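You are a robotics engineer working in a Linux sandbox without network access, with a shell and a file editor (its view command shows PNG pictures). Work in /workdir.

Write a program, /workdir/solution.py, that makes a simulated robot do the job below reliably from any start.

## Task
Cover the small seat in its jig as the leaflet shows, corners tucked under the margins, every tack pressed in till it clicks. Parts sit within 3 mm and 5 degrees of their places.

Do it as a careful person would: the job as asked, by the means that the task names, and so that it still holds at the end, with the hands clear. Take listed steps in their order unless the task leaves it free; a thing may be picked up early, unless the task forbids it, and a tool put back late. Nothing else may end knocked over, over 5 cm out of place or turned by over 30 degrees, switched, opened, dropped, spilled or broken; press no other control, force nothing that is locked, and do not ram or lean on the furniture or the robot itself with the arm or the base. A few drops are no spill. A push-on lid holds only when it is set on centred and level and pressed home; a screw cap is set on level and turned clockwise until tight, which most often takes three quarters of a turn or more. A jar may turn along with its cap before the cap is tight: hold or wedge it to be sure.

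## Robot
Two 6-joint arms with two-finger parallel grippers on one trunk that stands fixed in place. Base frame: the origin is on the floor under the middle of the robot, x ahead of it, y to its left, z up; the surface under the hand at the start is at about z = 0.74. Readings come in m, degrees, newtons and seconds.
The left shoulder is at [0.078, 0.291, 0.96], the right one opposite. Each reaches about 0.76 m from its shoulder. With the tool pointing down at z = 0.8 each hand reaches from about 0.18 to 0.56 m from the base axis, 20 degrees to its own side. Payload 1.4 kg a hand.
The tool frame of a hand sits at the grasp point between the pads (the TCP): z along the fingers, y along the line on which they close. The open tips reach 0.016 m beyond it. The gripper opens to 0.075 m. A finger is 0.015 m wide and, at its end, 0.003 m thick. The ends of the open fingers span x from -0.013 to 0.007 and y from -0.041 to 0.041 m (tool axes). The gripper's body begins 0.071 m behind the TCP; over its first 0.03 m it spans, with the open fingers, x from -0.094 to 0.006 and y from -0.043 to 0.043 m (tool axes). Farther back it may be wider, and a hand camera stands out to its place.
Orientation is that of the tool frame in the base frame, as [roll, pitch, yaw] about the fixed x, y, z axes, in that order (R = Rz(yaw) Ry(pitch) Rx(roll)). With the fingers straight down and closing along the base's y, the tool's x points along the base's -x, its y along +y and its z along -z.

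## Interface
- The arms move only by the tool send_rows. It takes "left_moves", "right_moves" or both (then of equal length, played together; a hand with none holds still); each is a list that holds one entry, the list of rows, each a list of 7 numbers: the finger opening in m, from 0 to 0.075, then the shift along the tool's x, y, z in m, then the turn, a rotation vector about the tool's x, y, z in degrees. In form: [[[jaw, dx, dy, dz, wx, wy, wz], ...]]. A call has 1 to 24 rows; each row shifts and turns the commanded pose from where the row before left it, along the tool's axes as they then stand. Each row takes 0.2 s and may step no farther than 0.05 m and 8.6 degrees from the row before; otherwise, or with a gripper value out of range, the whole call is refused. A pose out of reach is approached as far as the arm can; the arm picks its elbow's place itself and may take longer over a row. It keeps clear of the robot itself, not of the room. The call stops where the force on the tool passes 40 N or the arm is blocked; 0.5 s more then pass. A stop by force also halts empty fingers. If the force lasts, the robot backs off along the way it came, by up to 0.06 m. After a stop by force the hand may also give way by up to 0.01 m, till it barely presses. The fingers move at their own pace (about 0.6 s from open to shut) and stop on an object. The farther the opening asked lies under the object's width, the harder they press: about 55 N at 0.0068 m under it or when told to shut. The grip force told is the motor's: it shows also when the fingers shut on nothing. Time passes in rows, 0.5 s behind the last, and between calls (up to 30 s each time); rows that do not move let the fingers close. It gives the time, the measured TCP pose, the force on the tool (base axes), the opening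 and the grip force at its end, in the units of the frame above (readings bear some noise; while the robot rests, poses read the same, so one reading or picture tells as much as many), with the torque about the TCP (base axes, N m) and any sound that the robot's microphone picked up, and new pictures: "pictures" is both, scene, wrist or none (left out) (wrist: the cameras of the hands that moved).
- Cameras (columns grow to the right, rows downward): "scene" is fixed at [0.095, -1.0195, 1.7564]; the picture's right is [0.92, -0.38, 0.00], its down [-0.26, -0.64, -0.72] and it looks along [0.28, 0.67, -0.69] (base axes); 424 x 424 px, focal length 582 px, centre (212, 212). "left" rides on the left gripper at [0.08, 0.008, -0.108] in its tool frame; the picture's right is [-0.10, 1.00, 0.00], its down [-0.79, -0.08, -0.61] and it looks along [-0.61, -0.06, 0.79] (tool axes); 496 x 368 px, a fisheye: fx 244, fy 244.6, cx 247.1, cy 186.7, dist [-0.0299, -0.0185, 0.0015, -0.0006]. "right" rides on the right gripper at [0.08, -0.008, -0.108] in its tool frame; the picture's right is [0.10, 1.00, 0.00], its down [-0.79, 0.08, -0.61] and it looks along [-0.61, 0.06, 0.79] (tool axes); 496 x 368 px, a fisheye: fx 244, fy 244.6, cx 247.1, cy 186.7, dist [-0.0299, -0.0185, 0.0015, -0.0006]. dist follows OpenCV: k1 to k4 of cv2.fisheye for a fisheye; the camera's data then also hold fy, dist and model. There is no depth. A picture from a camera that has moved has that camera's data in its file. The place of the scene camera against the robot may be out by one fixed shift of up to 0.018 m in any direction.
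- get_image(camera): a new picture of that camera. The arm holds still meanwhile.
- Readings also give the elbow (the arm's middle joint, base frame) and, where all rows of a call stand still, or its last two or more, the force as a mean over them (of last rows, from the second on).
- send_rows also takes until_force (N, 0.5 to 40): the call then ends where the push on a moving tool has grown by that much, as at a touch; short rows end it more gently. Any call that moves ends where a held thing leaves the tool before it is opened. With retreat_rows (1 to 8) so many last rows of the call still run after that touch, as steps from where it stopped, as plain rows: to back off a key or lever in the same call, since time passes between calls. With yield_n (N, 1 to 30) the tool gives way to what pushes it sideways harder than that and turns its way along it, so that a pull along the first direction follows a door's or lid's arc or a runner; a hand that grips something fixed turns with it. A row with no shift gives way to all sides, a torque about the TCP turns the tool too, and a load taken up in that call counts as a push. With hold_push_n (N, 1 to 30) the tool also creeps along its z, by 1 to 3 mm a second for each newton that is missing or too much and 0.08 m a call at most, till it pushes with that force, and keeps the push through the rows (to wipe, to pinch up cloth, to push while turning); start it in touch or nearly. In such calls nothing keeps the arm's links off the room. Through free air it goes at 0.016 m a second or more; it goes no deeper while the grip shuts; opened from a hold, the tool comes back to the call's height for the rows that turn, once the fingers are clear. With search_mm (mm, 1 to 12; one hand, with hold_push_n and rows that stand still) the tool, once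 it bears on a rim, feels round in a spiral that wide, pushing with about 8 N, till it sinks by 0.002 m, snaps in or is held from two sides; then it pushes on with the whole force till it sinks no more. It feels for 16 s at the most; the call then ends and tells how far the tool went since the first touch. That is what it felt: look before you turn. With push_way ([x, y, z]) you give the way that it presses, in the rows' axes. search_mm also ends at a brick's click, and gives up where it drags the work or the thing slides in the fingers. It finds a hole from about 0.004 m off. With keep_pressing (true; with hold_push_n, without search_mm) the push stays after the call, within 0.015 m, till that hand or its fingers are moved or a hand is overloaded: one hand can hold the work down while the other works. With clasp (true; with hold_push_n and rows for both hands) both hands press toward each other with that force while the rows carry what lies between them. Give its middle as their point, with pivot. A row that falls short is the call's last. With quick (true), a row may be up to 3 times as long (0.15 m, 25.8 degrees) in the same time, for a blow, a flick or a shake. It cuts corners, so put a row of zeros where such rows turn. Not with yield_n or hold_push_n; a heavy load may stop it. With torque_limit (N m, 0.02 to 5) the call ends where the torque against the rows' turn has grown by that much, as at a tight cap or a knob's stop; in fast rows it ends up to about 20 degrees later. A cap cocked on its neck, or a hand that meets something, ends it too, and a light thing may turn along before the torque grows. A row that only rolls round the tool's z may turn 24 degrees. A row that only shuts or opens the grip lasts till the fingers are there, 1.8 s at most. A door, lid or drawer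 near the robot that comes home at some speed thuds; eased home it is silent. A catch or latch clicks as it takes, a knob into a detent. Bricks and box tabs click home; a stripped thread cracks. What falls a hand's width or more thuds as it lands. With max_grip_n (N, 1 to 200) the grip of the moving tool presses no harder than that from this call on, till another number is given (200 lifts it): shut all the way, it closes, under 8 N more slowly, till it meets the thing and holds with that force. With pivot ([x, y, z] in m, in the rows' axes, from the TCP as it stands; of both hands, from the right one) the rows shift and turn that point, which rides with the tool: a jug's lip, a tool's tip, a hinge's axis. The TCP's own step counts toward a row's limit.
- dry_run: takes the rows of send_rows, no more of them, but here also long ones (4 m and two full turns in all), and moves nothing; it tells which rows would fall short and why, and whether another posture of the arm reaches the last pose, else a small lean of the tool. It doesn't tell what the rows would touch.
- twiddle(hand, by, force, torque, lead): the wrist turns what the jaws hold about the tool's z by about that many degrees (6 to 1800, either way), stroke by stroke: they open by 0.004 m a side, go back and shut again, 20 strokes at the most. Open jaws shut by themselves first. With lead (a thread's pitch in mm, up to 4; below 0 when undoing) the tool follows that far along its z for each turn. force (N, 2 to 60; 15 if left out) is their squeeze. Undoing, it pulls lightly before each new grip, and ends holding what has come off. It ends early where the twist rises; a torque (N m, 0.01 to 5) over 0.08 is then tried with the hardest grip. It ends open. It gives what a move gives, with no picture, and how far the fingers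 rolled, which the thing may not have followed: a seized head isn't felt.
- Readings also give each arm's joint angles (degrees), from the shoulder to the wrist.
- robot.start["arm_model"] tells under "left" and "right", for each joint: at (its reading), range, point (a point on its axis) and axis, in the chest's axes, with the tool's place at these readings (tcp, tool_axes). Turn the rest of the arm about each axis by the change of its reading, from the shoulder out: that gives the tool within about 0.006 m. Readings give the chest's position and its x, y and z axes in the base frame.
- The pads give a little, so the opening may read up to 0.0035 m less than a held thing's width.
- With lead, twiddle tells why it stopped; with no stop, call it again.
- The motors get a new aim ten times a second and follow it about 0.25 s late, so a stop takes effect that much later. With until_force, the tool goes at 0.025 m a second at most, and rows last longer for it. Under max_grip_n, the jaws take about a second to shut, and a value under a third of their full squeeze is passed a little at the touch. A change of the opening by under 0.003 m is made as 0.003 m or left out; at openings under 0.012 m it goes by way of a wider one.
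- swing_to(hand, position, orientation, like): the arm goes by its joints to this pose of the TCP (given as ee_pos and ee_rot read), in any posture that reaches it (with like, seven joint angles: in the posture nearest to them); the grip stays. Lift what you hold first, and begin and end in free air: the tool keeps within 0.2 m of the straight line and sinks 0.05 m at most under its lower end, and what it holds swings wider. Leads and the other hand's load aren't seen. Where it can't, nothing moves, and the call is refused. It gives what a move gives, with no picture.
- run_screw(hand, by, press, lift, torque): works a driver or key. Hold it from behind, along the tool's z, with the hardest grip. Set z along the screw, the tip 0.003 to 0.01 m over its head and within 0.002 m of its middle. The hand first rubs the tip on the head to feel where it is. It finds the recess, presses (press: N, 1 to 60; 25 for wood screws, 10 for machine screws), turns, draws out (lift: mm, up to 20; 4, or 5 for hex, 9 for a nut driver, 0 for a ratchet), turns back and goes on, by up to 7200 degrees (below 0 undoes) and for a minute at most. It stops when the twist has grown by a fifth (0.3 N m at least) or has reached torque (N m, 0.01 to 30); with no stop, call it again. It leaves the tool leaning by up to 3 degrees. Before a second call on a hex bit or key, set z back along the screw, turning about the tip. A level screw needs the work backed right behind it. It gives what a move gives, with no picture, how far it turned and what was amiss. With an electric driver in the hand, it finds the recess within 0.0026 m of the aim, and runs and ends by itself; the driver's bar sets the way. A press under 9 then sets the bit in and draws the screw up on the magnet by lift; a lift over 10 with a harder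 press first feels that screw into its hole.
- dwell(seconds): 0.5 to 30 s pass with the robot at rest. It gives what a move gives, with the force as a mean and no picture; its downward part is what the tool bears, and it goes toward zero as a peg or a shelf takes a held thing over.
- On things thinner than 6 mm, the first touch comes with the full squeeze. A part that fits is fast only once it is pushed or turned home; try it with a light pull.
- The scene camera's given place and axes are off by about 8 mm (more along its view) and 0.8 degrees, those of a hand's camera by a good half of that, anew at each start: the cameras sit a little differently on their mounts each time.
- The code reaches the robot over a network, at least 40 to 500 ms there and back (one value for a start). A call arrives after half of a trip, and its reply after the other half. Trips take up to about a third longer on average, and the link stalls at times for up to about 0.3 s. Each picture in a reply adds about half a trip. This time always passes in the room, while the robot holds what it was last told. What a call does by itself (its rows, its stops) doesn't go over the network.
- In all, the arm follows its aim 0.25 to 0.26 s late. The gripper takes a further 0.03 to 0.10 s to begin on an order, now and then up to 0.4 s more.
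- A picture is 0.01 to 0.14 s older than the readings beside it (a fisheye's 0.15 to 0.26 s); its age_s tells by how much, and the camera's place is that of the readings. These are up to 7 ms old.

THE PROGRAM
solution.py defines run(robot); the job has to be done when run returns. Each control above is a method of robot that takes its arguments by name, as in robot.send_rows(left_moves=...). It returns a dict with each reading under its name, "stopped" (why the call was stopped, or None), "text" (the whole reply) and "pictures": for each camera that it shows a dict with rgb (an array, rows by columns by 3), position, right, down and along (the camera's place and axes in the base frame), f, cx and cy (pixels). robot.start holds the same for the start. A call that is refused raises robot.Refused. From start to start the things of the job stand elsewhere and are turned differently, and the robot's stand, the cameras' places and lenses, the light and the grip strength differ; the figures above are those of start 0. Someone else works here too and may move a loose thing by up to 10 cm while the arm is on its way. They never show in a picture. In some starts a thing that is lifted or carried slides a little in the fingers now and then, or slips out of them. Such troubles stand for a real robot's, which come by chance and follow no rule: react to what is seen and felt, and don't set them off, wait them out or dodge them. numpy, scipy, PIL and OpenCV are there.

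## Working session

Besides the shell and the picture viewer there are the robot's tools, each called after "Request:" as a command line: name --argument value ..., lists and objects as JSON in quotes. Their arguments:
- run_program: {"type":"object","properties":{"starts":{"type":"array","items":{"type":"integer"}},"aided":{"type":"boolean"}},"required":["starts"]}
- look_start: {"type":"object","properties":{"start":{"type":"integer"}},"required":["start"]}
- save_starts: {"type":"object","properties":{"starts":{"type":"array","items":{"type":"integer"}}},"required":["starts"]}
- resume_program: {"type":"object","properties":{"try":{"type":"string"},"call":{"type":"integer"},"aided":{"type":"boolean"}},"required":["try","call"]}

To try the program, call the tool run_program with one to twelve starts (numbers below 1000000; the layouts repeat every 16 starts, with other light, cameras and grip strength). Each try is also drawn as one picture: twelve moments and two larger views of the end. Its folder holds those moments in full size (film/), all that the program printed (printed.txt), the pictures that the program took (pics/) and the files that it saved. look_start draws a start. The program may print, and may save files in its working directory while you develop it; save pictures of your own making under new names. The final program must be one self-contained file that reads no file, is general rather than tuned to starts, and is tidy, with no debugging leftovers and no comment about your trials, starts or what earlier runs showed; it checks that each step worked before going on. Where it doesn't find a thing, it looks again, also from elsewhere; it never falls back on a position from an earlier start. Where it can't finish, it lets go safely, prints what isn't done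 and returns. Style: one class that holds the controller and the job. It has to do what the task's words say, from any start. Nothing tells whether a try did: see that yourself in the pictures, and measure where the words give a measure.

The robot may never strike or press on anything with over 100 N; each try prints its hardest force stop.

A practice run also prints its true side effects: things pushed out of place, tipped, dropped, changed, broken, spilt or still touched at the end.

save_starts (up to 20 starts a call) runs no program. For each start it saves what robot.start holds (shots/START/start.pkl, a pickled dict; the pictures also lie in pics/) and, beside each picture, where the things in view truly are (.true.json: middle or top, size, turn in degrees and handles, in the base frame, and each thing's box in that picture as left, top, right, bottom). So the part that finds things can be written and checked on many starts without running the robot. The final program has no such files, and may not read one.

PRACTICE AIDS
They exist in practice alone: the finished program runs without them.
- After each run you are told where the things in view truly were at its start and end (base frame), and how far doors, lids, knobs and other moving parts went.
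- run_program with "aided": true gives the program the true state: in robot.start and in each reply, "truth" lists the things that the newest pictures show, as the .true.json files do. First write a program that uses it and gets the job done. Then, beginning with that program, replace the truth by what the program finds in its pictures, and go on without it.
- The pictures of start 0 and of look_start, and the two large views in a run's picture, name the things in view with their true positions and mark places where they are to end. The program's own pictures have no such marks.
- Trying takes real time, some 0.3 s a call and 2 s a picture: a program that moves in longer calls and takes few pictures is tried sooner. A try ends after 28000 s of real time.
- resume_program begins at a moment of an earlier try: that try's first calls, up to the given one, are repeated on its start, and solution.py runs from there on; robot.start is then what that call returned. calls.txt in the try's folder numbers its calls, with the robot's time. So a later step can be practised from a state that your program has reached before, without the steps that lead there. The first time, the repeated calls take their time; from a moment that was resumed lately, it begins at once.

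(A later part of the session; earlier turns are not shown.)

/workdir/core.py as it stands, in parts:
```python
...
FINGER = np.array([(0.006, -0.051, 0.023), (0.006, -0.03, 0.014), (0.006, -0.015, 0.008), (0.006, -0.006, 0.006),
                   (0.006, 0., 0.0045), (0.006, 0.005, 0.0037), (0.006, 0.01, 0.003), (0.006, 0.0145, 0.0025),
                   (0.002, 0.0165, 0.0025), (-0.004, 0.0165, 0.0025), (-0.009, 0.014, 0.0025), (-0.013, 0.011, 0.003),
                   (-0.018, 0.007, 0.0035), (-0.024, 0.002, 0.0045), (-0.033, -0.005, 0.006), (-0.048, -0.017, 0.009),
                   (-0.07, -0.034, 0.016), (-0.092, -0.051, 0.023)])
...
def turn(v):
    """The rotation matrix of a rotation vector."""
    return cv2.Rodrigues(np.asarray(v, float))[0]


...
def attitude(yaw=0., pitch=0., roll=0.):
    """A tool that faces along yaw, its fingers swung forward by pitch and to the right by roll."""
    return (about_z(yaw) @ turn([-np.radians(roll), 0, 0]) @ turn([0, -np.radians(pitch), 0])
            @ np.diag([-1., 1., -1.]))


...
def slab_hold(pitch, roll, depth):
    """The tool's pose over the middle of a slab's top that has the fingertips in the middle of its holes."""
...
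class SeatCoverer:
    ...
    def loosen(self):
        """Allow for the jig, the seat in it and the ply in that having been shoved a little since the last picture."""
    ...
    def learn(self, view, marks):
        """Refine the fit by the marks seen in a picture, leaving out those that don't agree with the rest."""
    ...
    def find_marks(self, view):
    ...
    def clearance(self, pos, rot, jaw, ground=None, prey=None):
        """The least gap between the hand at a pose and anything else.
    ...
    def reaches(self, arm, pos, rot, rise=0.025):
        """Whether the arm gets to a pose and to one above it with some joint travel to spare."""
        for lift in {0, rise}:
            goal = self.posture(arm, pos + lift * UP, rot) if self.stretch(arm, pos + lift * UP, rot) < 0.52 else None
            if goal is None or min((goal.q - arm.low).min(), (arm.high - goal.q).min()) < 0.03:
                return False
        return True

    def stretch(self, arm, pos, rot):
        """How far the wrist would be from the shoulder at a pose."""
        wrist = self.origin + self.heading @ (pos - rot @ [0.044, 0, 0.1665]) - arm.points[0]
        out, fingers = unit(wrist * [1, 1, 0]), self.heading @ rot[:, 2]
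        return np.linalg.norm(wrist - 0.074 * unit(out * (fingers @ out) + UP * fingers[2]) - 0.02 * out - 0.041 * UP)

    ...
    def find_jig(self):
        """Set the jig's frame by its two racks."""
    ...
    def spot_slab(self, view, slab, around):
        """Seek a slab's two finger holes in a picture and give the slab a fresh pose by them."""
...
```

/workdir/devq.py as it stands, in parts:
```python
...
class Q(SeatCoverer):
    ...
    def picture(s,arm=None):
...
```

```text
truly, at the start (base frame, m): firm foam slab middle [0.535, 0.175, 0.775], turned -90.0 degrees; drilled seat ply middle [0.535, -0.435, 0.765], turned -90.0 degrees; press tack middle [0.33, -0.166, 0.76], turned 52.0 degrees; press tack middle [0.374, -0.131, 0.76], turned -82.0 degrees; press tack middle [0.285, 0.162, 0.748], turned -13.0 degrees; press tack middle [0.285, 0.109, 0.748], turned -24.0 degrees; press tack middle [0.355, 0.33, 0.751], turned 99.0 degrees; press tack middle [0.367, -0.309, 0.76], turned -89.0 degrees; press tack middle [0.279, -0.404, 0.751], turned -179.0 degrees; press tack middle [0.366, -0.599, 0.748], turned -126.0 degrees; press tack middle [0.382, -0.561, 0.76], turned -53.0 degrees; press tack middle [0.324, -0.459, 0.76], turned -16.0 degrees; front right linen corner middle [0.418, -0.247, 0.811], turned to -35.1 degrees (shut -60.0, open 93.0); front linen margin middle [0.403, -0.13, 0.812], turned to -35.1 degrees (shut -60.0, open 93.0); front left linen corner middle [0.418, -0.013, 0.811], turned to -35.1 degrees (shut -60.0, open 93.0); right linen margin middle [0.51, -0.261, 0.812], turned to -35.1 degrees (shut -60.0, open 93.0)
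truly, at the end (base frame, m): firm foam slab middle [0.509, -0.128, 0.771], turned -90.0 degrees; drilled seat ply middle [0.508, -0.13, 0.79], turned -90.0 degrees; press tack middle [0.585, -0.189, 0.798], turned -136.0 degrees; press tack middle [0.539, -0.231, 0.798], turned 163.0 degrees; press tack middle [0.478, -0.029, 0.798], turned 96.0 degrees; press tack middle [0.538, -0.029, 0.798], turned 117.0 degrees; press tack middle [0.432, -0.07, 0.798], turned 75.0 degrees; press tack middle [0.479, -0.231, 0.798], turned -178.0 degrees; press tack middle [0.584, -0.129, 0.798], turned -62.0 degrees; press tack middle [0.432, -0.13, 0.798], turned -163.0 degrees; press tack middle [0.584, -0.069, 0.798], turned 179.0 degrees; press tack middle [0.433, -0.19, 0.798], turned 173.0 degrees; yellow air stapler magazine slide middle [0.365, 0.768, 0.762], slid to 0.0 (shut 0.0, open 0.11); front right linen corner middle [0.438, -0.227, 0.796], turned to 90.7 degrees (shut -60.0, open 93.0); right linen margin middle [0.51, -0.234, 0.798], turned to 91.2 degrees (shut -60.0, open 93.0)
truly, parts that move: front right linen corner turns from -60 (shut) to 93 (open) degrees: -35.1 at the start, -35.4 to 91.4 on the way, 90.7 at the end; front linen margin turns from -60 (shut) to 93 (open) degrees: -35.1 at the start, -45.9 to 92 on the way, 91.2 at the end; front left linen corner turns from -60 (shut) to 93 (open) degrees: -35.1 at the start, -36.1 to 91.1 on the way, 90.7 at the end; right linen margin turns from -60 (shut) to 93 (open) degrees: -35.1 at the start, -35.8 to 91.2 on the way, 91.2 at the end; back right linen corner turns from -60 (shut) to 93 (open) degrees: -35.1 at the start, -38.6 to 92.5 on the way, 90.7 at the end; yellow air stapler magazine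 slide slides from 0 (shut) to 110 (open) mm: 0 at the start, 0 to 0 on the way, 0 at the end; yellow air stapler trigger turns from 0 (shut) to 14 (open) degrees: -0 at the start, -0 to -0 on the way, -0 at the end; left linen margin turns from -60 (shut) to 93 (open) degrees: -35.1 at the start, -35.8 to 91.6 on the way, 91.2 at the end
The seat is covered, and all ten tacks have clicked.

start 331: the program ran to its end; ended at 1582 s after 610 calls; force stops 2, the hardest at 40 N; side effects: none; picture: runs/066_start331/film.png
truly, at the start (base frame, m): firm foam slab middle [0.535, 0.275, 0.775], turned -90.0 degrees; drilled seat ply middle [0.535, -0.335, 0.765], turned -90.0 degrees; press tack middle [0.321, 0.325, 0.76], turned 67.0 degrees; press tack middle [0.4, 0.26, 0.76], turned 19.0 degrees; press tack middle [0.383, 0.125, 0.76], turned 69.0 degrees; press tack middle [0.285, 0.231, 0.748], turned 167.0 degrees; press tack middle [0.308, 0.434, 0.748], turned -162.0 degrees; press tack middle [0.33, -0.491, 0.748], turned 58.0 degrees; press tack middle [0.33, -0.312, 0.76], turned 128.0 degrees; press tack middle [0.432, -0.194, 0.76], turned 92.0 degrees; press tack middle [0.311, -0.259, 0.76], turned 162.0 degrees; press tack middle [0.421, -0.245, 0.76], turned 111.0 degrees; front linen margin middle [0.404, -0.03, 0.812], turned to -35.1 degrees (shut -60.0, open 93.0); front right linen corner middle [0.418, -0.147, 0.811], turned to -35.1 degrees (shut -60.0, open 93.0); front left linen corner middle [0.418, 0.087, 0.811], turned to -35.1 degrees (shut -60.0, open 93.0); covering jig middle [0.48, -0.03, 0.753], turned -90.0 degrees
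truly, at the end (base frame, m): firm foam slab middle [0.511, -0.031, 0.771], turned -90.0 degrees; drilled seat ply middle [0.51, -0.031, 0.79], turned -90.0 degrees; press tack middle [0.586, -0.031, 0.798], turned 176.0 degrees; press tack middle [0.48, 0.07, 0.798], turned 162.0 degrees; press tack middle [0.54, 0.07, 0.798], turned -180.0 degrees; press tack middle [0.586, 0.029, 0.798], turned 179.0 degrees; press tack middle [0.434, 0.03, 0.798], turned 171.0 degrees; press tack middle [0.434, -0.03, 0.798], turned -134.0 degrees; press tack middle [0.433, -0.09, 0.798], turned -123.0 degrees; press tack middle [0.539, -0.132, 0.798], turned -130.0 degrees; press tack middle [0.479, -0.132, 0.798], turned -131.0 degrees; press tack middle [0.585, -0.091, 0.798], turned -131.0 degrees; yellow air stapler magazine slide middle [0.365, 0.868, 0.762], slid to 0.0 (shut 0.0, open 0.11)
truly, parts that move: front linen margin turns from -60 (shut) to 93 (open) degrees: -35.1 at the start, -37.1 to 92.5 on the way, 91.2 at the end; front right linen corner turns from -60 (shut) to 93 (open) degrees: -35.1 at the start, -35.7 to 91.6 on the way, 90.7 at the end; front left linen corner turns from -60 (shut) to 93 (open) degrees: -35.1 at the start, -35.8 to 91 on the way, 90.7 at the end; left linen margin turns from -60 (shut) to 93 (open) degrees: -35.1 at the start, -35.9 to 91.6 on the way, 91.1 at the end; back left linen corner turns from -60 (shut) to 93 (open) degrees: -35.1 at the start, -35.8 to 91 on the way, 90.7 at the end; yellow air stapler magazine slide slides from 0 (shut) to 110 (open) mm: 0 at the start, 0 to 0 on the way, 0 at the end; right linen margin turns from -60 (shut) to 93 (open) degrees: -35.1 at the start, -35.7 to 92.5 on the way, 91.2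 at the end; back right linen corner turns from -60 (shut) to 93 (open) degrees: -35.1 at the start, -35.3 to 93 on the way, 90.7 at the end
neither hand can press a tack; going on
neither hand can press a tack; going on
neither hand can press a tack; going on
The seat is covered, and all ten tacks have clicked.

start 300: the program ran to its end; ended at 1761 s after 705 calls; force stops 0; side effects: none; picture: runs/066_start300/film.png
truly, at the start (base frame, m): firm foam slab middle [0.535, 0.175, 0.775], turned -90.0 degrees; drilled seat ply middle [0.535, -0.435, 0.765], turned -90.0 degrees; press tack middle [0.34, 0.03, 0.76], turned 107.0 degrees; press tack middle [0.326, -0.127, 0.76], turned 133.0 degrees; press tack middle [0.413, 0.11, 0.76], turned -67.0 degrees; press tack middle [0.331, 0.394, 0.748], turned -121.0 degrees; press tack middle [0.335, 0.169, 0.76], turned 90.0 degrees; press tack middle [0.416, -0.471, 0.76], turned 66.0 degrees; press tack middle [0.335, -0.336, 0.76], turned -87.0 degrees; press tack middle [0.402, -0.278, 0.76], turned 101.0 degrees; press tack middle [0.344, -0.249, 0.76], turned 28.0 degrees; press tack middle [0.337, -0.41, 0.76], turned -103.0 degrees; front left linen corner middle [0.418, -0.013, 0.811], turned to -35.1 degrees (shut -60.0, open 93.0); left linen margin middle [0.51, 0.001, 0.812], turned to -35.1 degrees (shut -60.0, open 93.0); front linen margin middle [0.403, -0.13, 0.812], turned to -35.1 degrees (shut -60.0, open 93.0); front right linen corner middle [0.418, -0.247, 0.811], turned to -35.1 degrees (shut -60.0, open 93.0)
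truly, at the end (base frame, m): firm foam slab middle [0.51, -0.13, 0.771], turned -90.0 degrees; drilled seat ply middle [0.51, -0.131, 0.791], turned -90.0 degrees; press tack middle [0.54, -0.03, 0.798], turned 174.0 degrees; press tack middle [0.54, -0.232, 0.797], turned -143.0 degrees; press tack middle [0.586, -0.071, 0.798], turned 117.0 degrees; press tack middle [0.434, -0.071, 0.798], turned -54.0 degrees; press tack middle [0.48, -0.03, 0.798], turned 97.0 degrees; press tack middle [0.586, -0.131, 0.798], turned -115.0 degrees; press tack middle [0.48, -0.232, 0.798], turned 146.0 degrees; press tack middle [0.434, -0.131, 0.798], turned -126.0 degrees; press tack middle [0.586, -0.191, 0.798], turned -141.0 degrees; press tack middle [0.434, -0.191, 0.798], turned -171.0 degrees; front right linen corner middle [0.437, -0.228, 0.796], turned to 90.7 degrees (shut -60.0, open 93.0); right linen margin middle [0.509, -0.235, 0.798], turned to 91.2 degrees (shut -60.0, open 93.0)
truly, parts that move: front left linen corner turns from -60 (shut) to 93 (open) degrees: -35.1 at the start, -35.6 to 91.7 on the way, 90.7 at the end; left linen margin turns from -60 (shut) to 93 (open) degrees: -35.1 at the start, -35.9 to 92.2 on the way, 91.1 at the end; front linen margin turns from -60 (shut) to 93 (open) degrees: -35.1 at the start, -35.6 to 92 on the way, 90.6 at the end; front right linen corner turns from -60 (shut) to 93 (open) degrees: -35.1 at the start, -35.3 to 91.5 on the way, 90.7 at the end; yellow air stapler magazine slide slides from 0 (shut) to 110 (open) mm: 0 at the start, 0 to 0 on the way, 0 at the end; right linen margin turns from -60 (shut) to 93 (open) degrees: -35.1 at the start, -35.3 to 91.4 on the way, 91.2 at the end; back right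 linen corner turns from -60 (shut) to 93 (open) degrees: -35.1 at the start, -35.3 to 92.9 on the way, 90.7 at the end; yellow air stapler trigger turns from 0 (shut) to 14 (open) degrees: -0 at the start, -0 to -0 on the way, -0 at the end
the fingers don't get hold of a tack; going on
a tack isn't where it was; going on
The seat is covered, and all ten tacks have clicked.

start 301: the program ran to its end; ended at 1720 s after 607 calls; force stops 1, the hardest at 40 N; side effects: none; picture: runs/066_start301/film.png
truly, at the start (base frame, m): firm foam slab middle [0.585, 0.275, 0.775], turned -90.0 degrees; drilled seat ply middle [0.585, -0.335, 0.765], turned -90.0 degrees; press tack middle [0.409, 0.028, 0.76], turned 159.0 degrees; press tack middle [0.467, 0.282, 0.76], turned 145.0 degrees; press tack middle [0.421, 0.435, 0.748], turned 74.0 degrees; press tack middle [0.358, 0.176, 0.76], turned -89.0 degrees; press tack middle [0.444, 0.226, 0.76], turned 97.0 degrees; press tack middle [0.453, -0.399, 0.76], turned 176.0 degrees; press tack middle [0.385, -0.387, 0.76], turned -63.0 degrees; press tack middle [0.458, -0.35, 0.76], turned 173.0 degrees; press tack middle [0.373, -0.353, 0.76], turned 66.0 degrees; press tack middle [0.368, -0.301, 0.76], turned 77.0 degrees; front left linen corner middle [0.468, 0.087, 0.811], turned to -35.1 degrees (shut -60.0, open 93.0); front linen margin middle [0.454, -0.03, 0.812], turned to -35.1 degrees (shut -60.0, open 93.0); left linen margin middle [0.56, 0.101, 0.812], turned to -35.1 degrees (shut -60.0, open 93.0); front right linen corner middle [0.468, -0.147, 0.811], turned to -35.1 degrees (shut -60.0, open 93.0)
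truly, at the end (base frame, m): firm foam slab middle [0.559, -0.029, 0.771], turned -89.0 degrees; drilled seat ply middle [0.559, -0.03, 0.79], turned -90.0 degrees; press tack middle [0.59, -0.131, 0.798], turned -136.0 degrees; press tack middle [0.482, 0.029, 0.798], turned 176.0 degrees; press tack middle [0.483, -0.031, 0.798], turned 135.0 degrees; press tack middle [0.588, 0.071, 0.798], turned 133.0 degrees; press tack middle [0.528, 0.071, 0.798], turned -178.0 degrees; press tack middle [0.634, 0.03, 0.798], turned -123.0 degrees; press tack middle [0.483, -0.091, 0.798], turned 166.0 degrees; press tack middle [0.53, -0.131, 0.798], turned -134.0 degrees; press tack middle [0.635, -0.03, 0.798], turned -128.0 degrees; press tack middle [0.635, -0.09, 0.798], turned -134.0 degrees
truly, parts that move: front left linen corner turns from -60 (shut) to 93 (open) degrees: -35.1 at the start, -35.4 to 90.8 on the way, 90.7 at the end; front linen margin turns from -60 (shut) to 93 (open) degrees: -35.1 at the start, -60 to 92.2 on the way, 91.1 at the end; left linen margin turns from -60 (shut) to 93 (open) degrees: -35.1 at the start, -36.1 to 91.3 on the way, 91.2 at the end; front right linen corner turns from -60 (shut) to 93 (open) degrees: -35.1 at the start, -35.5 to 90.9 on the way, 90.7 at the end; right linen margin turns from -60 (shut) to 93 (open) degrees: -35.1 at the start, -35.6 to 91.4 on the way, 91.2 at the end; yellow air stapler magazine slide slides from 0 (shut) to 110 (open) mm: 0 at the start, 0 to 0 on the way, 0 at the end; back right linen corner turns from -60 (shut) to 93 (open) degrees: -35.1 at the start, -36.1 to 90.9 on the way, 90.7 at the end; back left linen corner turns from -60 (shut) to 93 (open) degrees: -35.1 at the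 start, -36.3 to 90.8 on the way, 90.7 at the end
The seat is covered, and all ten tacks have clicked.

start 302: the program ran to its end; ended at 1633 s after 655 calls; force stops 1, the hardest at 40 N; side effects: none; picture: runs/066_start302/film.png
truly, at the start (base frame, m): firm foam slab middle [0.485, 0.325, 0.775], turned -90.0 degrees; drilled seat ply middle [0.485, -0.285, 0.765], turned -90.0 degrees; press tack middle [0.235, 0.408, 0.748], turned -126.0 degrees; press tack middle [0.301, 0.188, 0.76], turned 25.0 degrees; press tack middle [0.258, 0.161, 0.76], turned -115.0 degrees; press tack middle [0.272, 0.244, 0.76], turned 56.0 degrees; press tack middle [0.294, 0.362, 0.76], turned 170.0 degrees; press tack middle [0.232, -0.104, 0.748], turned 86.0 degrees; press tack middle [0.233, -0.006, 0.748], turned -110.0 degrees; press tack middle [0.282, -0.12, 0.76], turned -53.0 degrees; press tack middle [0.27, -0.271, 0.76], turned 78.0 degrees; press tack middle [0.349, -0.168, 0.76], turned 81.0 degrees; front linen margin middle [0.354, 0.02, 0.812], turned to -35.1 degrees (shut -60.0, open 93.0); front left linen corner middle [0.368, 0.137, 0.811], turned to -35.1 degrees (shut -60.0, open 93.0); front right linen corner middle [0.368, -0.097, 0.811], turned to -35.1 degrees (shut -60.0, open 93.0); covering jig middle [0.43, 0.02, 0.753], turned -90.0 degrees
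truly, at the end (base frame, m): firm foam slab middle [0.46, 0.02, 0.771], turned -90.0 degrees; drilled seat ply middle [0.459, 0.019, 0.79], turned -90.0 degrees; press tack middle [0.383, 0.019, 0.798], turned 131.0 degrees; press tack middle [0.535, 0.08, 0.798], turned 173.0 degrees; press tack middle [0.489, 0.121, 0.798], turned 144.0 degrees; press tack middle [0.429, 0.12, 0.798], turned 164.0 degrees; press tack middle [0.383, 0.079, 0.798], turned 137.0 degrees; press tack middle [0.535, -0.04, 0.798], turned -143.0 degrees; press tack middle [0.489, -0.081, 0.798], turned -122.0 degrees; press tack middle [0.383, -0.041, 0.798], turned -132.0 degrees
truly, parts that move: front linen margin turns from -60 (shut) to 93 (open) degrees: -35.1 at the start, -36.5 to 92.3 on the way, 91.2 at the end; front left linen corner turns from -60 (shut) to 93 (open) degrees: -35.1 at the start, -35.2 to 91.1 on the way, 90.7 at the end; front right linen corner turns from -60 (shut) to 93 (open) degrees: -35.1 at the start, -35.6 to 91.1 on the way, 90.7 at the end; left linen margin turns from -60 (shut) to 93 (open) degrees: -35.1 at the start, -35.2 to 91.6 on the way, 91.2 at the end; back left linen corner turns from -60 (shut) to 93 (open) degrees: -35.1 at the start, -35.2 to 90.8 on the way, 90.7 at the end; right linen margin turns from -60 (shut) to 93 (open) degrees: -35.1 at the start, -35.8 to 91.6 on the way, 91.2 at the end; back right linen corner turns from -60 (shut) to 93 (open) degrees: -35.1 at the start, -35.4 to 93 on the way, 90.7 at the end; back linen margin turns from -60 (shut) to 93 (open) degrees: -35.1 at the start, -35.3 to 92.3 on the way, 91.2 at the end
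The seat is covered, and all ten tacks have clicked.

start 303: the program ran to its end; ended at 1710 s after 660 calls; force stops 2, the hardest at 40 N; side effects: none; picture: runs/066_start303/film.png
truly, at the start (base frame, m): firm foam slab middle [0.535, 0.225, 0.775], turned -90.0 degrees; drilled seat ply middle [0.535, -0.385, 0.765], turned -90.0 degrees; press tack middle [0.343, -0.112, 0.76], turned 83.0 degrees; press tack middle [0.288, 0.076, 0.748], turned -69.0 degrees; press tack middle [0.311, -0.003, 0.76], turned 161.0 degrees; press tack middle [0.406, 0.181, 0.76], turned -155.0 degrees; press tack middle [0.404, 0.386, 0.748], turned -68.0 degrees; press tack middle [0.337, -0.235, 0.76], turned 92.0 degrees; press tack middle [0.348, -0.071, 0.76], turned -105.0 degrees; press tack middle [0.379, -0.201, 0.76], turned -35.0 degrees; press tack middle [0.415, -0.371, 0.76], turned -19.0 degrees; press tack middle [0.303, -0.387, 0.76], turned -45.0 degrees; front linen margin middle [0.403, -0.08, 0.812], turned to -35.1 degrees (shut -60.0, open 93.0); front right linen corner middle [0.418, -0.197, 0.811], turned to -35.1 degrees (shut -60.0, open 93.0); front left linen corner middle [0.418, 0.037, 0.811], turned to -35.1 degrees (shut -60.0, open 93.0); covering jig middle [0.48, -0.08, 0.753], turned -90.0 degrees
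truly, at the end (base frame, m): firm foam slab middle [0.511, -0.079, 0.771], turned -89.0 degrees; drilled seat ply middle [0.51, -0.08, 0.79], turned -89.0 degrees; press tack middle [0.586, -0.14, 0.798], turned -133.0 degrees; press tack middle [0.539, 0.021, 0.798], turned 125.0 degrees; press tack middle [0.585, -0.02, 0.798], turned -176.0 degrees; press tack middle [0.479, 0.021, 0.798], turned 119.0 degrees; press tack middle [0.433, -0.021, 0.798], turned 168.0 degrees; press tack middle [0.481, -0.181, 0.798], turned -137.0 degrees; press tack middle [0.541, -0.181, 0.798], turned -175.0 degrees; press tack middle [0.434, -0.081, 0.798], turned -173.0 degrees; press tack middle [0.586, -0.08, 0.798], turned -129.0 degrees; press tack middle [0.434, -0.141, 0.798], turned 176.0 degrees; yellow air stapler magazine slide middle [0.365, 0.818, 0.762], slid to 0.0 (shut 0.0, open 0.11); front right linen corner middle [0.439, -0.177, 0.796], turned to 90.7 degrees (shut -60.0, open 93.0)
truly, parts that move: front linen margin turns from -60 (shut) to 93 (open) degrees: -35.1 at the start, -36.1 to 92.5 on the way, 91.2 at the end; front right linen corner turns from -60 (shut) to 93 (open) degrees: -35.1 at the start, -35.5 to 91.3 on the way, 90.7 at the end; front left linen corner turns from -60 (shut) to 93 (open) degrees: -35.1 at the start, -35.6 to 91 on the way, 90.7 at the end; left linen margin turns from -60 (shut) to 93 (open) degrees: -35.1 at the start, -35.9 to 91.3 on the way, 91.2 at the end; back left linen corner turns from -60 (shut) to 93 (open) degrees: -35.1 at the start, -35.4 to 91.7 on the way, 90.7 at the end; yellow air stapler magazine slide slides from 0 (shut) to 110 (open) mm: 0 at the start, 0 to 0 on the way, 0 at the end;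 yellow air stapler trigger turns from 0 (shut) to 14 (open) degrees: -0 at the start, -0 to -0 on the way, -0 at the end; right linen margin turns from -60 (shut) to 93 (open) degrees: -35.1 at the start, -35.8 to 91.5 on the way, 91.2 at the end
a tack isn't where it was; going on
a tack isn't where it was; going on
The seat is covered, and all ten tacks have clicked.

start 304: the program ran to its end; ended at 1891 s after 688 calls; force stops 1, the hardest at 40 N; side effects: none; picture: runs/066_start304/film.png
truly, at the start (base frame, m): firm foam slab middle [0.535, 0.225, 0.775], turned -90.0 degrees; drilled seat ply middle [0.535, -0.385, 0.765], turned -90.0 degrees; press tack middle [0.369, 0.065, 0.76], turned 102.0 degrees; press tack middle [0.4, 0.233, 0.76], turned 176.0 degrees; press tack middle [0.331, 0.334, 0.76], turned -90.0 degrees; press tack middle [0.453, 0.385, 0.748], turned 67.0 degrees; press tack middle [0.41, 0.267, 0.76], turned 49.0 degrees; press tack middle [0.34, -0.099, 0.76], turned -162.0 degrees; press tack middle [0.287, -0.024, 0.751], turned 170.0 degrees; press tack middle [0.334, -0.478, 0.76], turned 177.0 degrees; press tack middle [0.323, -0.291, 0.76], turned -22.0 degrees; press tack middle [0.315, -0.232, 0.76], turned -87.0 degrees; front linen margin middle [0.403, -0.08, 0.812], turned to -35.1 degrees (shut -60.0, open 93.0); front right linen corner middle [0.418, -0.197, 0.811], turned to -35.1 degrees (shut -60.0, open 93.0); front left linen corner middle [0.418, 0.037, 0.811], turned to -35.1 degrees (shut -60.0, open 93.0); right linen margin middle [0.51, -0.211, 0.812], turned to -35.1 degrees (shut -60.0, open 93.0)
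truly, at the end (base frame, m): firm foam slab middle [0.51, -0.079, 0.771], turned -90.0 degrees; drilled seat ply middle [0.51, -0.08, 0.79], turned -90.0 degrees; press tack middle [0.539, 0.021, 0.798], turned 166.0 degrees; press tack middle [0.585, -0.02, 0.798], turned 124.0 degrees; press tack middle [0.433, -0.021, 0.798], turned 169.0 degrees; press tack middle [0.434, -0.081, 0.798], turned 144.0 degrees; press tack middle [0.479, 0.021, 0.798], turned 173.0 degrees; press tack middle [0.54, -0.181, 0.798], turned 168.0 degrees; press tack middle [0.434, -0.141, 0.798], turned -95.0 degrees; press tack middle [0.586, -0.08, 0.798], turned 175.0 degrees; press tack middle [0.48, -0.181, 0.798], turned -133.0 degrees; press tack middle [0.586, -0.14, 0.798], turned 173.0 degrees; yellow air stapler magazine slide middle [0.365, 0.818, 0.762], slid to 0.0 (shut 0.0, open 0.11); yellow air stapler hose coupler middle [0.256, 0.882, 0.762], turned -82.0 degrees; front right linen corner middle [0.439, -0.177, 0.796], turned to 90.7 degrees (shut -60.0, open 93.0)
truly, parts that move: front linen margin turns from -60 (shut) to 93 (open) degrees: -35.1 at the start, -36.6 to 92.1 on the way, 91.2 at the end; front right linen corner turns from -60 (shut) to 93 (open) degrees: -35.1 at the start, -35.4 to 91.6 on the way, 90.7 at the end; front left linen corner turns from -60 (shut) to 93 (open) degrees: -35.1 at the start, -35.8 to 91.3 on the way, 90.7 at the end; right linen margin turns from -60 (shut) to 93 (open) degrees: -35.1 at the start, -35.5 to 91.3 on the way, 91.2 at the end; left linen margin turns from -60 (shut) to 93 (open) degrees: -35.1 at the start, -36 to 91.9 on the way, 91.2 at the end; back left linen corner turns from -60 (shut) to 93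 (open) degrees: -35.1 at the start, -37.7 to 91.2 on the way, 90.7 at the end; yellow air stapler magazine slide slides from 0 (shut) to 110 (open) mm: 0 at the start, 0 to 0 on the way, 0 at the end; yellow air stapler trigger turns from 0 (shut) to 14 (open) degrees: -0 at the start, -0 to -0 on the way, -0 at the end
the foam has left the fingers; looking again
The seat is covered, and all ten tacks have clicked.

start 305: the program ran to its end; ended at 283 s after 126 calls; force stops 0; side effects: none; picture: runs/066_start305/film.png
truly, at the start (base frame, m): firm foam slab middle [0.585, 0.275, 0.775], turned -90.0 degrees; drilled seat ply middle [0.585, -0.335, 0.765], turned -90.0 degrees; press tack middle [0.398, 0.15, 0.76], turned 53.0 degrees; press tack middle [0.336, 0.083, 0.748], turned -107.0 degrees; press tack middle [0.372, 0.002, 0.76], turned 58.0 degrees; press tack middle [0.365, 0.331, 0.76], turned 5.0 degrees; press tack middle [0.419, 0.411, 0.76], turned -2.0 degrees; press tack middle [0.423, -0.077, 0.76], turned -34.0 degrees; press tack middle [0.341, -0.42, 0.748], turned 100.0 degrees; press tack middle [0.376, -0.367, 0.76], turned 12.0 degrees; press tack middle [0.427, -0.175, 0.76], turned -54.0 degrees; press tack middle [0.452, -0.334, 0.76], turned -99.0 degrees; front left linen corner middle [0.468, 0.087, 0.811], turned to -35.1 degrees (shut -60.0, open 93.0); front linen margin middle [0.454, -0.03, 0.812], turned to -35.1 degrees (shut -60.0, open 93.0); left linen margin middle [0.56, 0.101, 0.812], turned to -35.1 degrees (shut -60.0, open 93.0); covering jig middle [0.53, -0.03, 0.753], turned -90.0 degrees
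truly, at the end (base frame, m): firm foam slab middle [0.553, -0.031, 0.796], turned -91.0 degrees; drilled seat ply middle [0.585, -0.335, 0.765], turned -90.0 degrees; press tack middle [0.398, 0.15, 0.76], turned 53.0 degrees; press tack middle [0.336, 0.083, 0.748], turned -107.0 degrees; press tack middle [0.372, 0.002, 0.76], turned 58.0 degrees; press tack middle [0.365, 0.331, 0.76], turned 5.0 degrees; press tack middle [0.341, -0.42, 0.748], turned 100.0 degrees; press tack middle [0.376, -0.367, 0.76], turned 12.0 degrees; press tack middle [0.427, -0.175, 0.76], turned -54.0 degrees; press tack middle [0.452, -0.334, 0.76], turned -99.0 degrees
truly, parts that move: front left linen corner turns from -60 (shut) to 93 (open) degrees: -35.1 at the start, -39.1 to -35.1 on the way, -39.1 at the end; front linen margin turns from -60 (shut) to 93 (open) degrees: -35.1 at the start, -60 to -35.1 on the way, -60 at the end; left linen margin turns from -60 (shut) to 93 (open) degrees: -35.1 at the start, -36.6 to -35.1 on the way, -36.6 at the end; front right linen corner turns from -60 (shut) to 93 (open) degrees: -35.1 at the start, -42.3 to -34.9 on the way, -42.3 at the end; right linen margin turns from -60 (shut) to 93 (open) degrees: -35.1 at the start, -35.1 to -35 on the way, -35.1 at the end; yellow air stapler magazine slide slides from 0 (shut) to 110 (open) mm: 0 at the start, 0 to 0 on the way, 0 at the end; back right linen corner turns from -60 (shut) to 93 (open) degrees: -35.1 at the start, -35.6 to -35.1 on the way, -35.6 at the end; back left linen corner turns from -60 (shut) to 93 (open) degrees: -35.1 at the start, -35.2 to -35.1 on the way, -35.2 at the end
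neither arm can carry the foam from where it lies; looking again
neither arm can carry the foam from where it lies; looking again
neither arm can carry the foam from where it lies; looking again
neither arm can carry the foam from where it lies; looking again
neither arm can carry the foam from where it lies; looking again
neither arm can carry the foam from where it lies; looking again
neither arm can carry the foam from where it lies; looking again
neither arm can carry the foam from where it lies; looking again
neither arm can carry the foam from where it lies; looking again
neither arm can carry the foam from where it lies; looking again
neither arm can carry the foam from where it lies; looking again
neither arm can carry the foam from where it lies; looking again
Not done: the foam doesn't sit in the middle of the seat.

start 306: the program ran to its end; ended at 1810 s after 747 calls; force stops 3, the hardest at 40 N; side effects: none; picture: runs/066_start306/film.png
truly, at the start (base frame, m): firm foam slab middle [0.535, 0.275, 0.775], turned -90.0 degrees; drilled seat ply middle [0.535, -0.335, 0.765], turned -90.0 degrees; press tack middle [0.29, 0.115, 0.75], turned -173.0 degrees; press tack middle [0.354, 0.441, 0.748], turned 165.0 degrees; press tack middle [0.312, 0.213, 0.76], turned -88.0 degrees; press tack middle [0.284, 0.028, 0.748], turned -50.0 degrees; press tack middle [0.366, 0.23, 0.766], turned -10.0 degrees; press tack middle [0.351, -0.142, 0.76], turned -3.0 degrees; press tack middle [0.343, -0.504, 0.748], turned 4.0 degrees; press tack middle [0.331, -0.398, 0.76], turned 135.0 degrees; press tack middle [0.332, -0.245, 0.76], turned -3.0 degrees; press tack middle [0.357, -0.206, 0.76], turned -167.0 degrees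; front left linen corner middle [0.418, 0.087, 0.811], turned to -35.1 degrees (shut -60.0, open 93.0); left linen margin middle [0.51, 0.101, 0.812], turned to -35.1 degrees (shut -60.0, open 93.0); front right linen corner middle [0.418, -0.147, 0.811], turned to -35.1 degrees (shut -60.0, open 93.0); front linen margin middle [0.404, -0.03, 0.812], turned to -35.1 degrees (shut -60.0, open 93.0)
truly, at the end (base frame, m): firm foam slab middle [0.511, -0.03, 0.771], turned -89.0 degrees; drilled seat ply middle [0.51, -0.03, 0.79], turned -90.0 degrees; press tack middle [0.586, 0.031, 0.798], turned -143.0 degrees; press tack middle [0.434, 0.03, 0.798], turned 134.0 degrees; press tack middle [0.48, 0.071, 0.798], turned 152.0 degrees; press tack middle [0.54, 0.071, 0.798], turned 163.0 degrees; press tack middle [0.586, -0.029, 0.798], turned -21.0 degrees; press tack middle [0.54, -0.131, 0.798], turned -165.0 degrees; press tack middle [0.434, -0.03, 0.798], turned -150.0 degrees; press tack middle [0.434, -0.09, 0.798], turned -70.0 degrees; press tack middle [0.48, -0.131, 0.798], turned -149.0 degrees; press tack middle [0.586, -0.089, 0.798], turned 175.0 degrees
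truly, parts that move: front left linen corner turns from -60 (shut) to 93 (open) degrees: -35.1 at the start, -35.5 to 90.8 on the way, 90.7 at the end; left linen margin turns from -60 (shut) to 93 (open) degrees: -35.1 at the start, -36.1 to 91.3 on the way, 91.2 at the end; front right linen corner turns from -60 (shut) to 93 (open) degrees: -35.1 at the start, -35.5 to 91 on the way, 90.7 at the end; front linen margin turns from -60 (shut) to 93 (open) degrees: -35.1 at the start, -35.7 to 92.4 on the way, 91.2 at the end; right linen margin turns from -60 (shut) to 93 (open) degrees: -35.1 at the start, -35.8 to 91.6 on the way, 91.2 at the end; yellow air stapler magazine slide slides from 0 (shut) to 110 (open) mm: 0 at the start, 0 to 0 on the way, 0 at the end; back right linen corner turns from -60 (shut) to 93 (open) degrees: -35.1 at the start, -35.4 to 91.3 on the way, 90.7 at the end; back left linen corner turns from -60 (shut) to 93 (open) degrees: -35.1 at the start, -35.9 to 91.3 on the way, 90.7 at the end
a tack doesn't go into its eyelet; going on
a tack isn't where it was; going on
The seat is covered, and all ten tacks have clicked.
```

```bash
cd /workdir && cp solution.py final_v6.py && cmp solution.py runs/066_start305/solution.py && ls runs/066_start305/pics | grep png | sort -n | tr '\n' ' '; sed -n 40,75p runs/066_start305/calls.txt | tr '\n' ';'
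```

```text
000_left.png 000_right.png 000_scene.png 004_right.png 008_left.png 012_right.png 015_right.png 017_right.png 021_right.png 023_right.png 026_right.png 029_right.png 031_right.png 034_right.png 038_left.png 041_left.png 043_left.png 046_left.png 049_left.png 052_left.png 054_left.png 057_left.png 059_left.png 062_left.png 068_left.png 071_left.png 074_left.png 088_right.png 091_right.png 097_right.png 098_right.png 099_right.png 102_right.png 104_right.png 106_right.png 117_right.png 121_right.png 124_right.png 128_right.png 131_right.png 134_right.png 138_right.png 141_right.png 145_right.png 148_right.png 151_right.png 155_right.png 40 93.7 s send_rows;41 95.7 s send_rows;42 96.7 s send_rows;43 98.7 s send_rows;44 99.7 s send_rows;45 102.8 s send_rows;46 103.8 s send_rows;47 107.0 s send_rows;48 110.0 s send_rows;49 113.2 s send_rows;50 115.4 s send_rows;51 116.4 s send_rows;52 120.0 s send_rows;53 121.0 s send_rows;54 123.8 s send_rows;55 124.8 s send_rows;56 128.4 s send_rows;57 131.0 s send_rows;58 133.6 s send_rows;59 136.2 s send_rows;60 140.8 s send_rows;61 142.0 s send_rows;62 143.6 s send_rows;63 149.2 s send_rows;64 150.2 s send_rows;65 155.4 s send_rows;66 156.4 s send_rows;67 159.2 s send_rows;68 160.2 s send_rows;69 163.4 s send_rows;70 166.4 s send_rows;71 169.6 s send_rows;72 172.3 s send_rows;73 173.8 s send_rows;74 175.4 s send_rows;75 177.0 s send_rows;
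```

View /workdir/runs/066_start305/film.png

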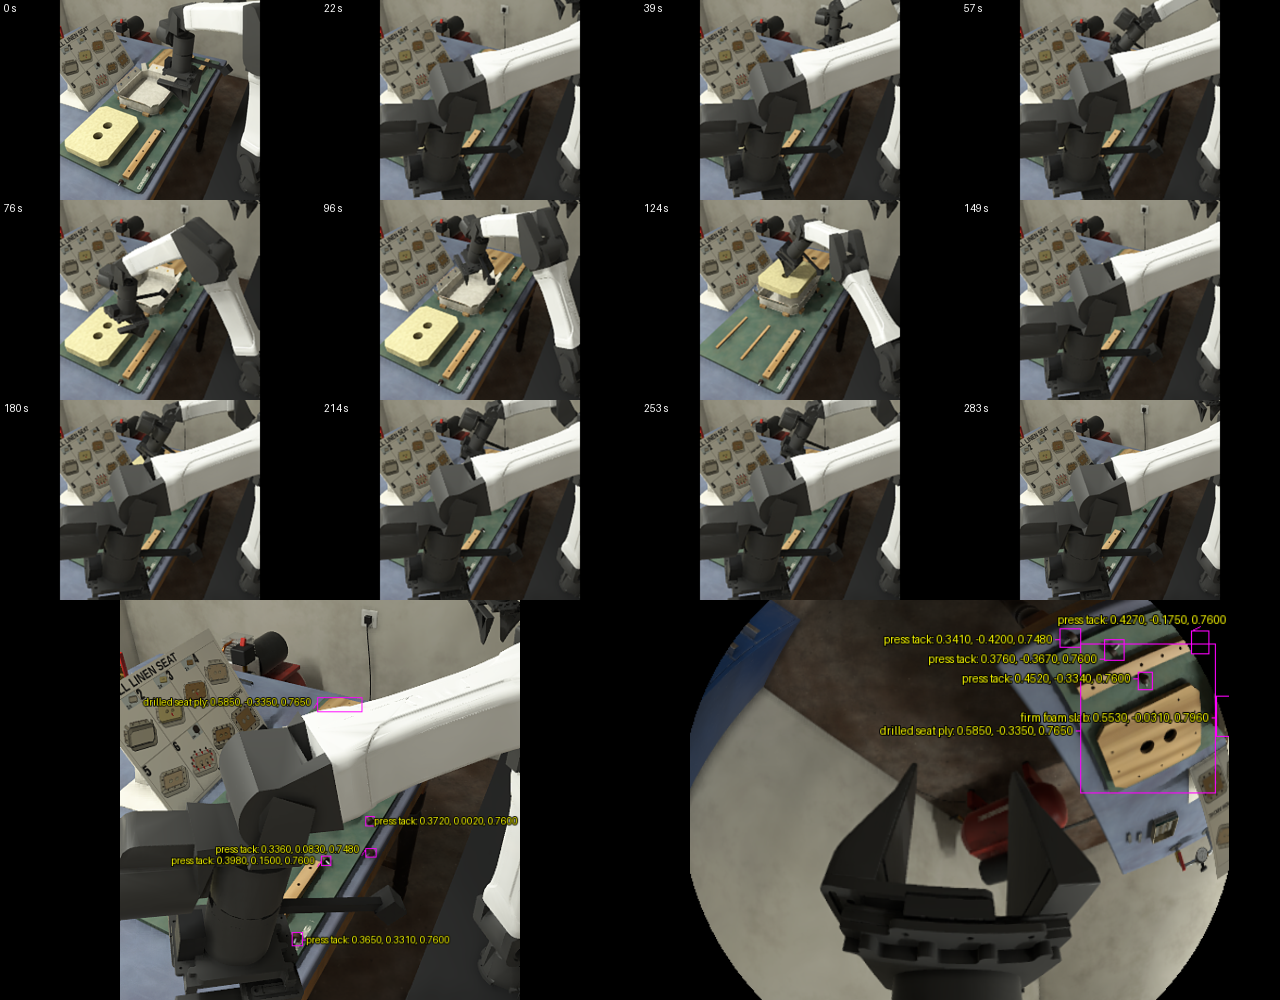

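```bash
cd /workdir && python - <<'E'
import cv2,numpy as np
P='runs/066_start305/pics/'
ims=[cv2.putText(cv2.imread(P+n+'.png'),n,(5,20),0,0.7,(0,255,255),2) for n in ('071_left','074_left','088_right','091_right','099_right','104_right','106_right','117_right','121_right')]
cv2.imwrite('v/a.png',np.vstack([np.hstack(ims[i:i+3]) for i in (0,3,6)]))
E
```

```text
(no output)
```

View /workdir/v/a.png

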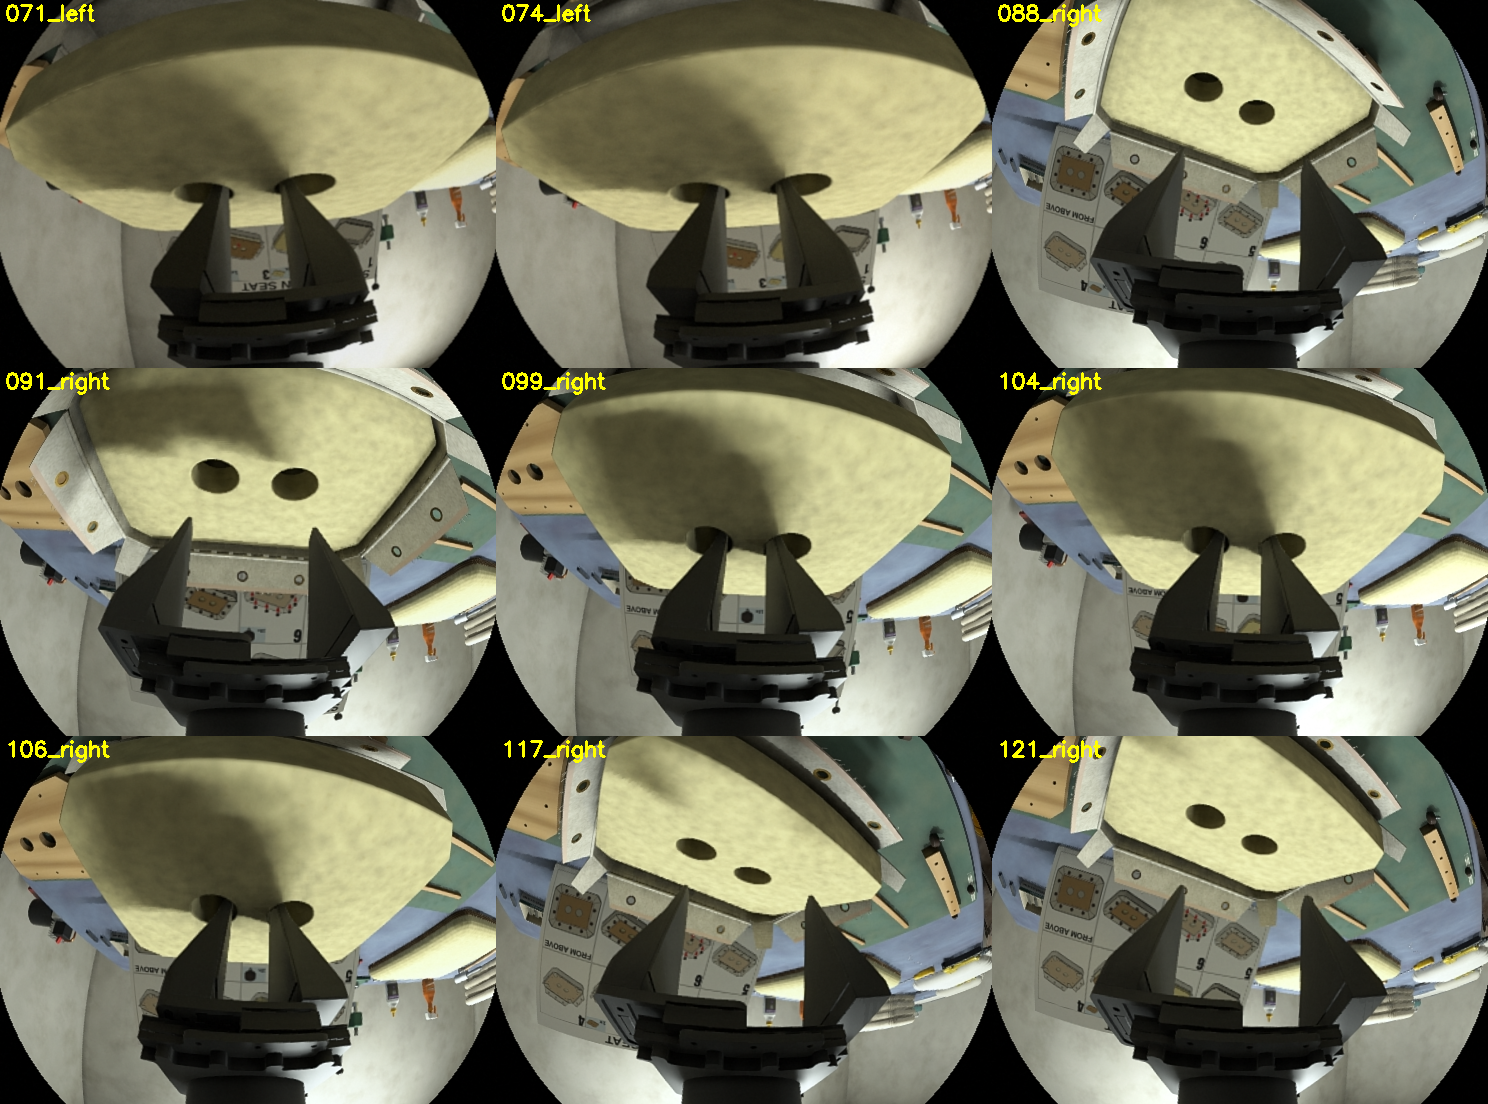

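Request:
save_starts --starts '[305,331]'

```text
shots/305: start.pkl, pics/000_scene.true.json, pics/000_right.true.json, pics/000_left.true.json
shots/331: start.pkl, pics/000_scene.true.json, pics/000_right.true.json, pics/000_left.true.json
```

```bash
cd /workdir && cat dev_slab.py && cat > t103.py <<'E'
from devq import *
s=Q('066_start305')
s.find_jig(); s.floor=0.004
while s.k<len(s.files):
    v=s.picture()
    if v is None: continue
    n=int(s.name[:3])
    if n in (88,117,121):
        s.loosen(); s.foam.part=None; ok=s.spot_slab(v,s.foam,np.array([0,0,0.034])); s.learn(v,s.find_marks(v))
        p=s.fit[s.foam.part]; print(s.name,ok,(p[:3]*1000).round(1),np.degrees(p[3:]).round(1),len(v.marks))
        if n==121: break
        if n==88: s.foam.part=None
    elif n<63 or n==91: s.learn(v,s.find_marks(v))
pickle.dump({k:v for k,v in vars(s).items() if k!='robot'},open('q305.pkl','wb'))
print(s.origin)
slab=s.foam; middle, axes = s.fit[slab.part][:3], turn(s.fit[slab.part][3:])
for arm in s.arms.values():
  for pitch in (25,33,38,43,48,53,58):
    offset, rot = slab_hold(pitch, 0, slab.depth); pos,R=middle+axes@offset,axes@rot
    print(arm.side,pitch,round(s.stretch(arm,pos,R),3),s.reaches(arm,pos,R,0),round(s.clearance(pos,R,None),3))
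for p in (0,25,33,43,48,53,58):
  for depth in (0.014,0.01):
    rot=attitude(0,p); o=FINGER[:, :2] @ rot[:, ::2].T; rim=o[:,2].min()+depth; lo=o[:,2].argmin()
    e=[np.interp(rim,h[:,2],h[:,0]) for h in (o[lo:],o[lo::-1])]; print(p,depth,round(abs(e[0]-e[1])*1000,1),end=' | ')
E
python t103.py
```

```text
import sys; sys.path.insert(0,'/workdir')
from devx import *
def job(r):
    s=X(r); VERB[0]=0
    s.find_jig(); s.survey()
    for slab in (s.foam,s.ply): s.seat_slab(slab)
    s.save('seated')
def run(robot): main(robot,job)
088_right True [ 2.2 -0.5 32.3] [0.  0.  0.2] 12
117_right True [-1.5  0.8 55.9] [ 1. 16.  0.] 10
121_right True [-1.8  0.6 55.8] [ 0.6 15.3 -0.5] 11
[ 0.5495 -0.0364  0.752 ]
left 25 0.579 False 0.05
left 33 0.551 False 0.044
left 38 0.533 False 0.039
left 43 0.516 False 0.035
left 48 0.498 True 0.027
left 53 0.482 True 0.02
left 58 0.466 True 0.016
right 25 0.54 False 0.05
right 33 0.511 False 0.044
right 38 0.493 True 0.039
right 43 0.475 True 0.035
right 48 0.457 True 0.027
right 53 0.44 True 0.02
right 58 0.424 True 0.016
0 0.014 29.4 | 0 0.01 24.6 | 25 0.014 23.5 | 25 0.01 19.6 | 33 0.014 23.4 | 33 0.01 19.3 | 43 0.014 24.3 | 43 0.01 19.7 | 48 0.014 25.4 | 48 0.01 20.4 | 53 0.014 27.2 | 53 0.01 21.5 | 58 0.014 29.8 | 58 0.01 23.2 | 
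```

```bash
cd /workdir && for d in runs/05[1-7]_* runs/06[0-5]_*; do [ -f $d/out.txt ] || continue; python - $d <<'E'
import sys,re
t=open(sys.argv[1]+'/out.txt').read().split('CHECKPOINT')[0]
f=re.findall(r'found \[(.*?)\]',t)
if f:
    P=[[float(x) for x in l.split()] for l in f]
    print(sys.argv[1][5:],' '.join('(%.1f %.1f %.0f)'%tuple(1000*x for x in p[:3]) for p in P if abs(p[1])<0.2))
E
done
```

```text
051_start10 (0.7 -0.2 33) (1.2 -0.1 43)
051_start15 (0.5 1.2 33) (1.2 0.0 43)
051_start2 
051_start3 (-0.6 0.9 33) (0.5 -0.2 43)
051_start9 (0.3 0.8 33) (0.2 -1.0 43)
051_start904 (0.5 1.5 33) (1.1 -0.3 43)
051_start909 
051_start913 (1.4 -0.3 33) (1.0 -0.7 43)
052_start1 (2.2 -0.1 33) (1.0 -0.6 43)
052_start12 (-0.3 -0.9 33) (1.2 0.1 43)
052_start14 (-0.8 -1.2 33) (0.4 -0.1 43)
052_start2 (1.1 0.7 33) (-0.7 -1.3 43)
052_start4 (0.3 -0.6 54) (1.7 0.7 33) (-0.4 -1.5 43)
052_start6 (1.0 0.9 33) (-1.0 0.9 44)
052_start7 (1.7 -0.2 33) (-0.3 0.4 43)
052_start909 (0.4 -0.1 33) (1.1 0.2 43)
052_start924 (4.5 0.6 55) (0.9 -0.2 33) (1.1 0.1 43)
052_start925 (1.5 -0.2 33) (-0.3 -1.2 43)
053_start15 (2.0 1.1 43) (0.4 1.1 43) (0.4 1.1 43)
054_start15 (0.6 2.1 43)
055_start15 (-0.2 -0.6 43)
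057_start100 (1.7 -0.2 33) (-0.4 -0.7 43)
057_start102 (1.2 1.1 33) (1.4 -0.1 43)
057_start110 (14.1 146.4 93) (-2.8 -0.1 56) (1.9 -0.4 33) (1.8 -0.2 43)
057_start112 (2.2 2.2 33) (0.9 0.1 33) (0.8 -0.7 43)
060_start144 (1.5 -0.5 33) (-0.3 -0.9 43)
060_start145 (0.7 0.5 33) (3.0 0.4 50) (-1.5 0.0 44)
060_start161 (2.5 0.4 33) (0.8 -0.4 43)
060_start173 (-0.1 0.8 34) (1.0 -0.3 43)
061_start144 (1.0 1.3 33) (-0.3 -0.6 43)
061_start145 (1.8 -0.3 33) (0.3 -0.4 43)
061_start164 (2.1 -0.0 33) (0.2 -1.2 43)
061_start166 (0.6 -1.0 33) (1.9 0.7 43)
061_start174 (1.6 -1.0 33) (1.6 0.0 43)
```

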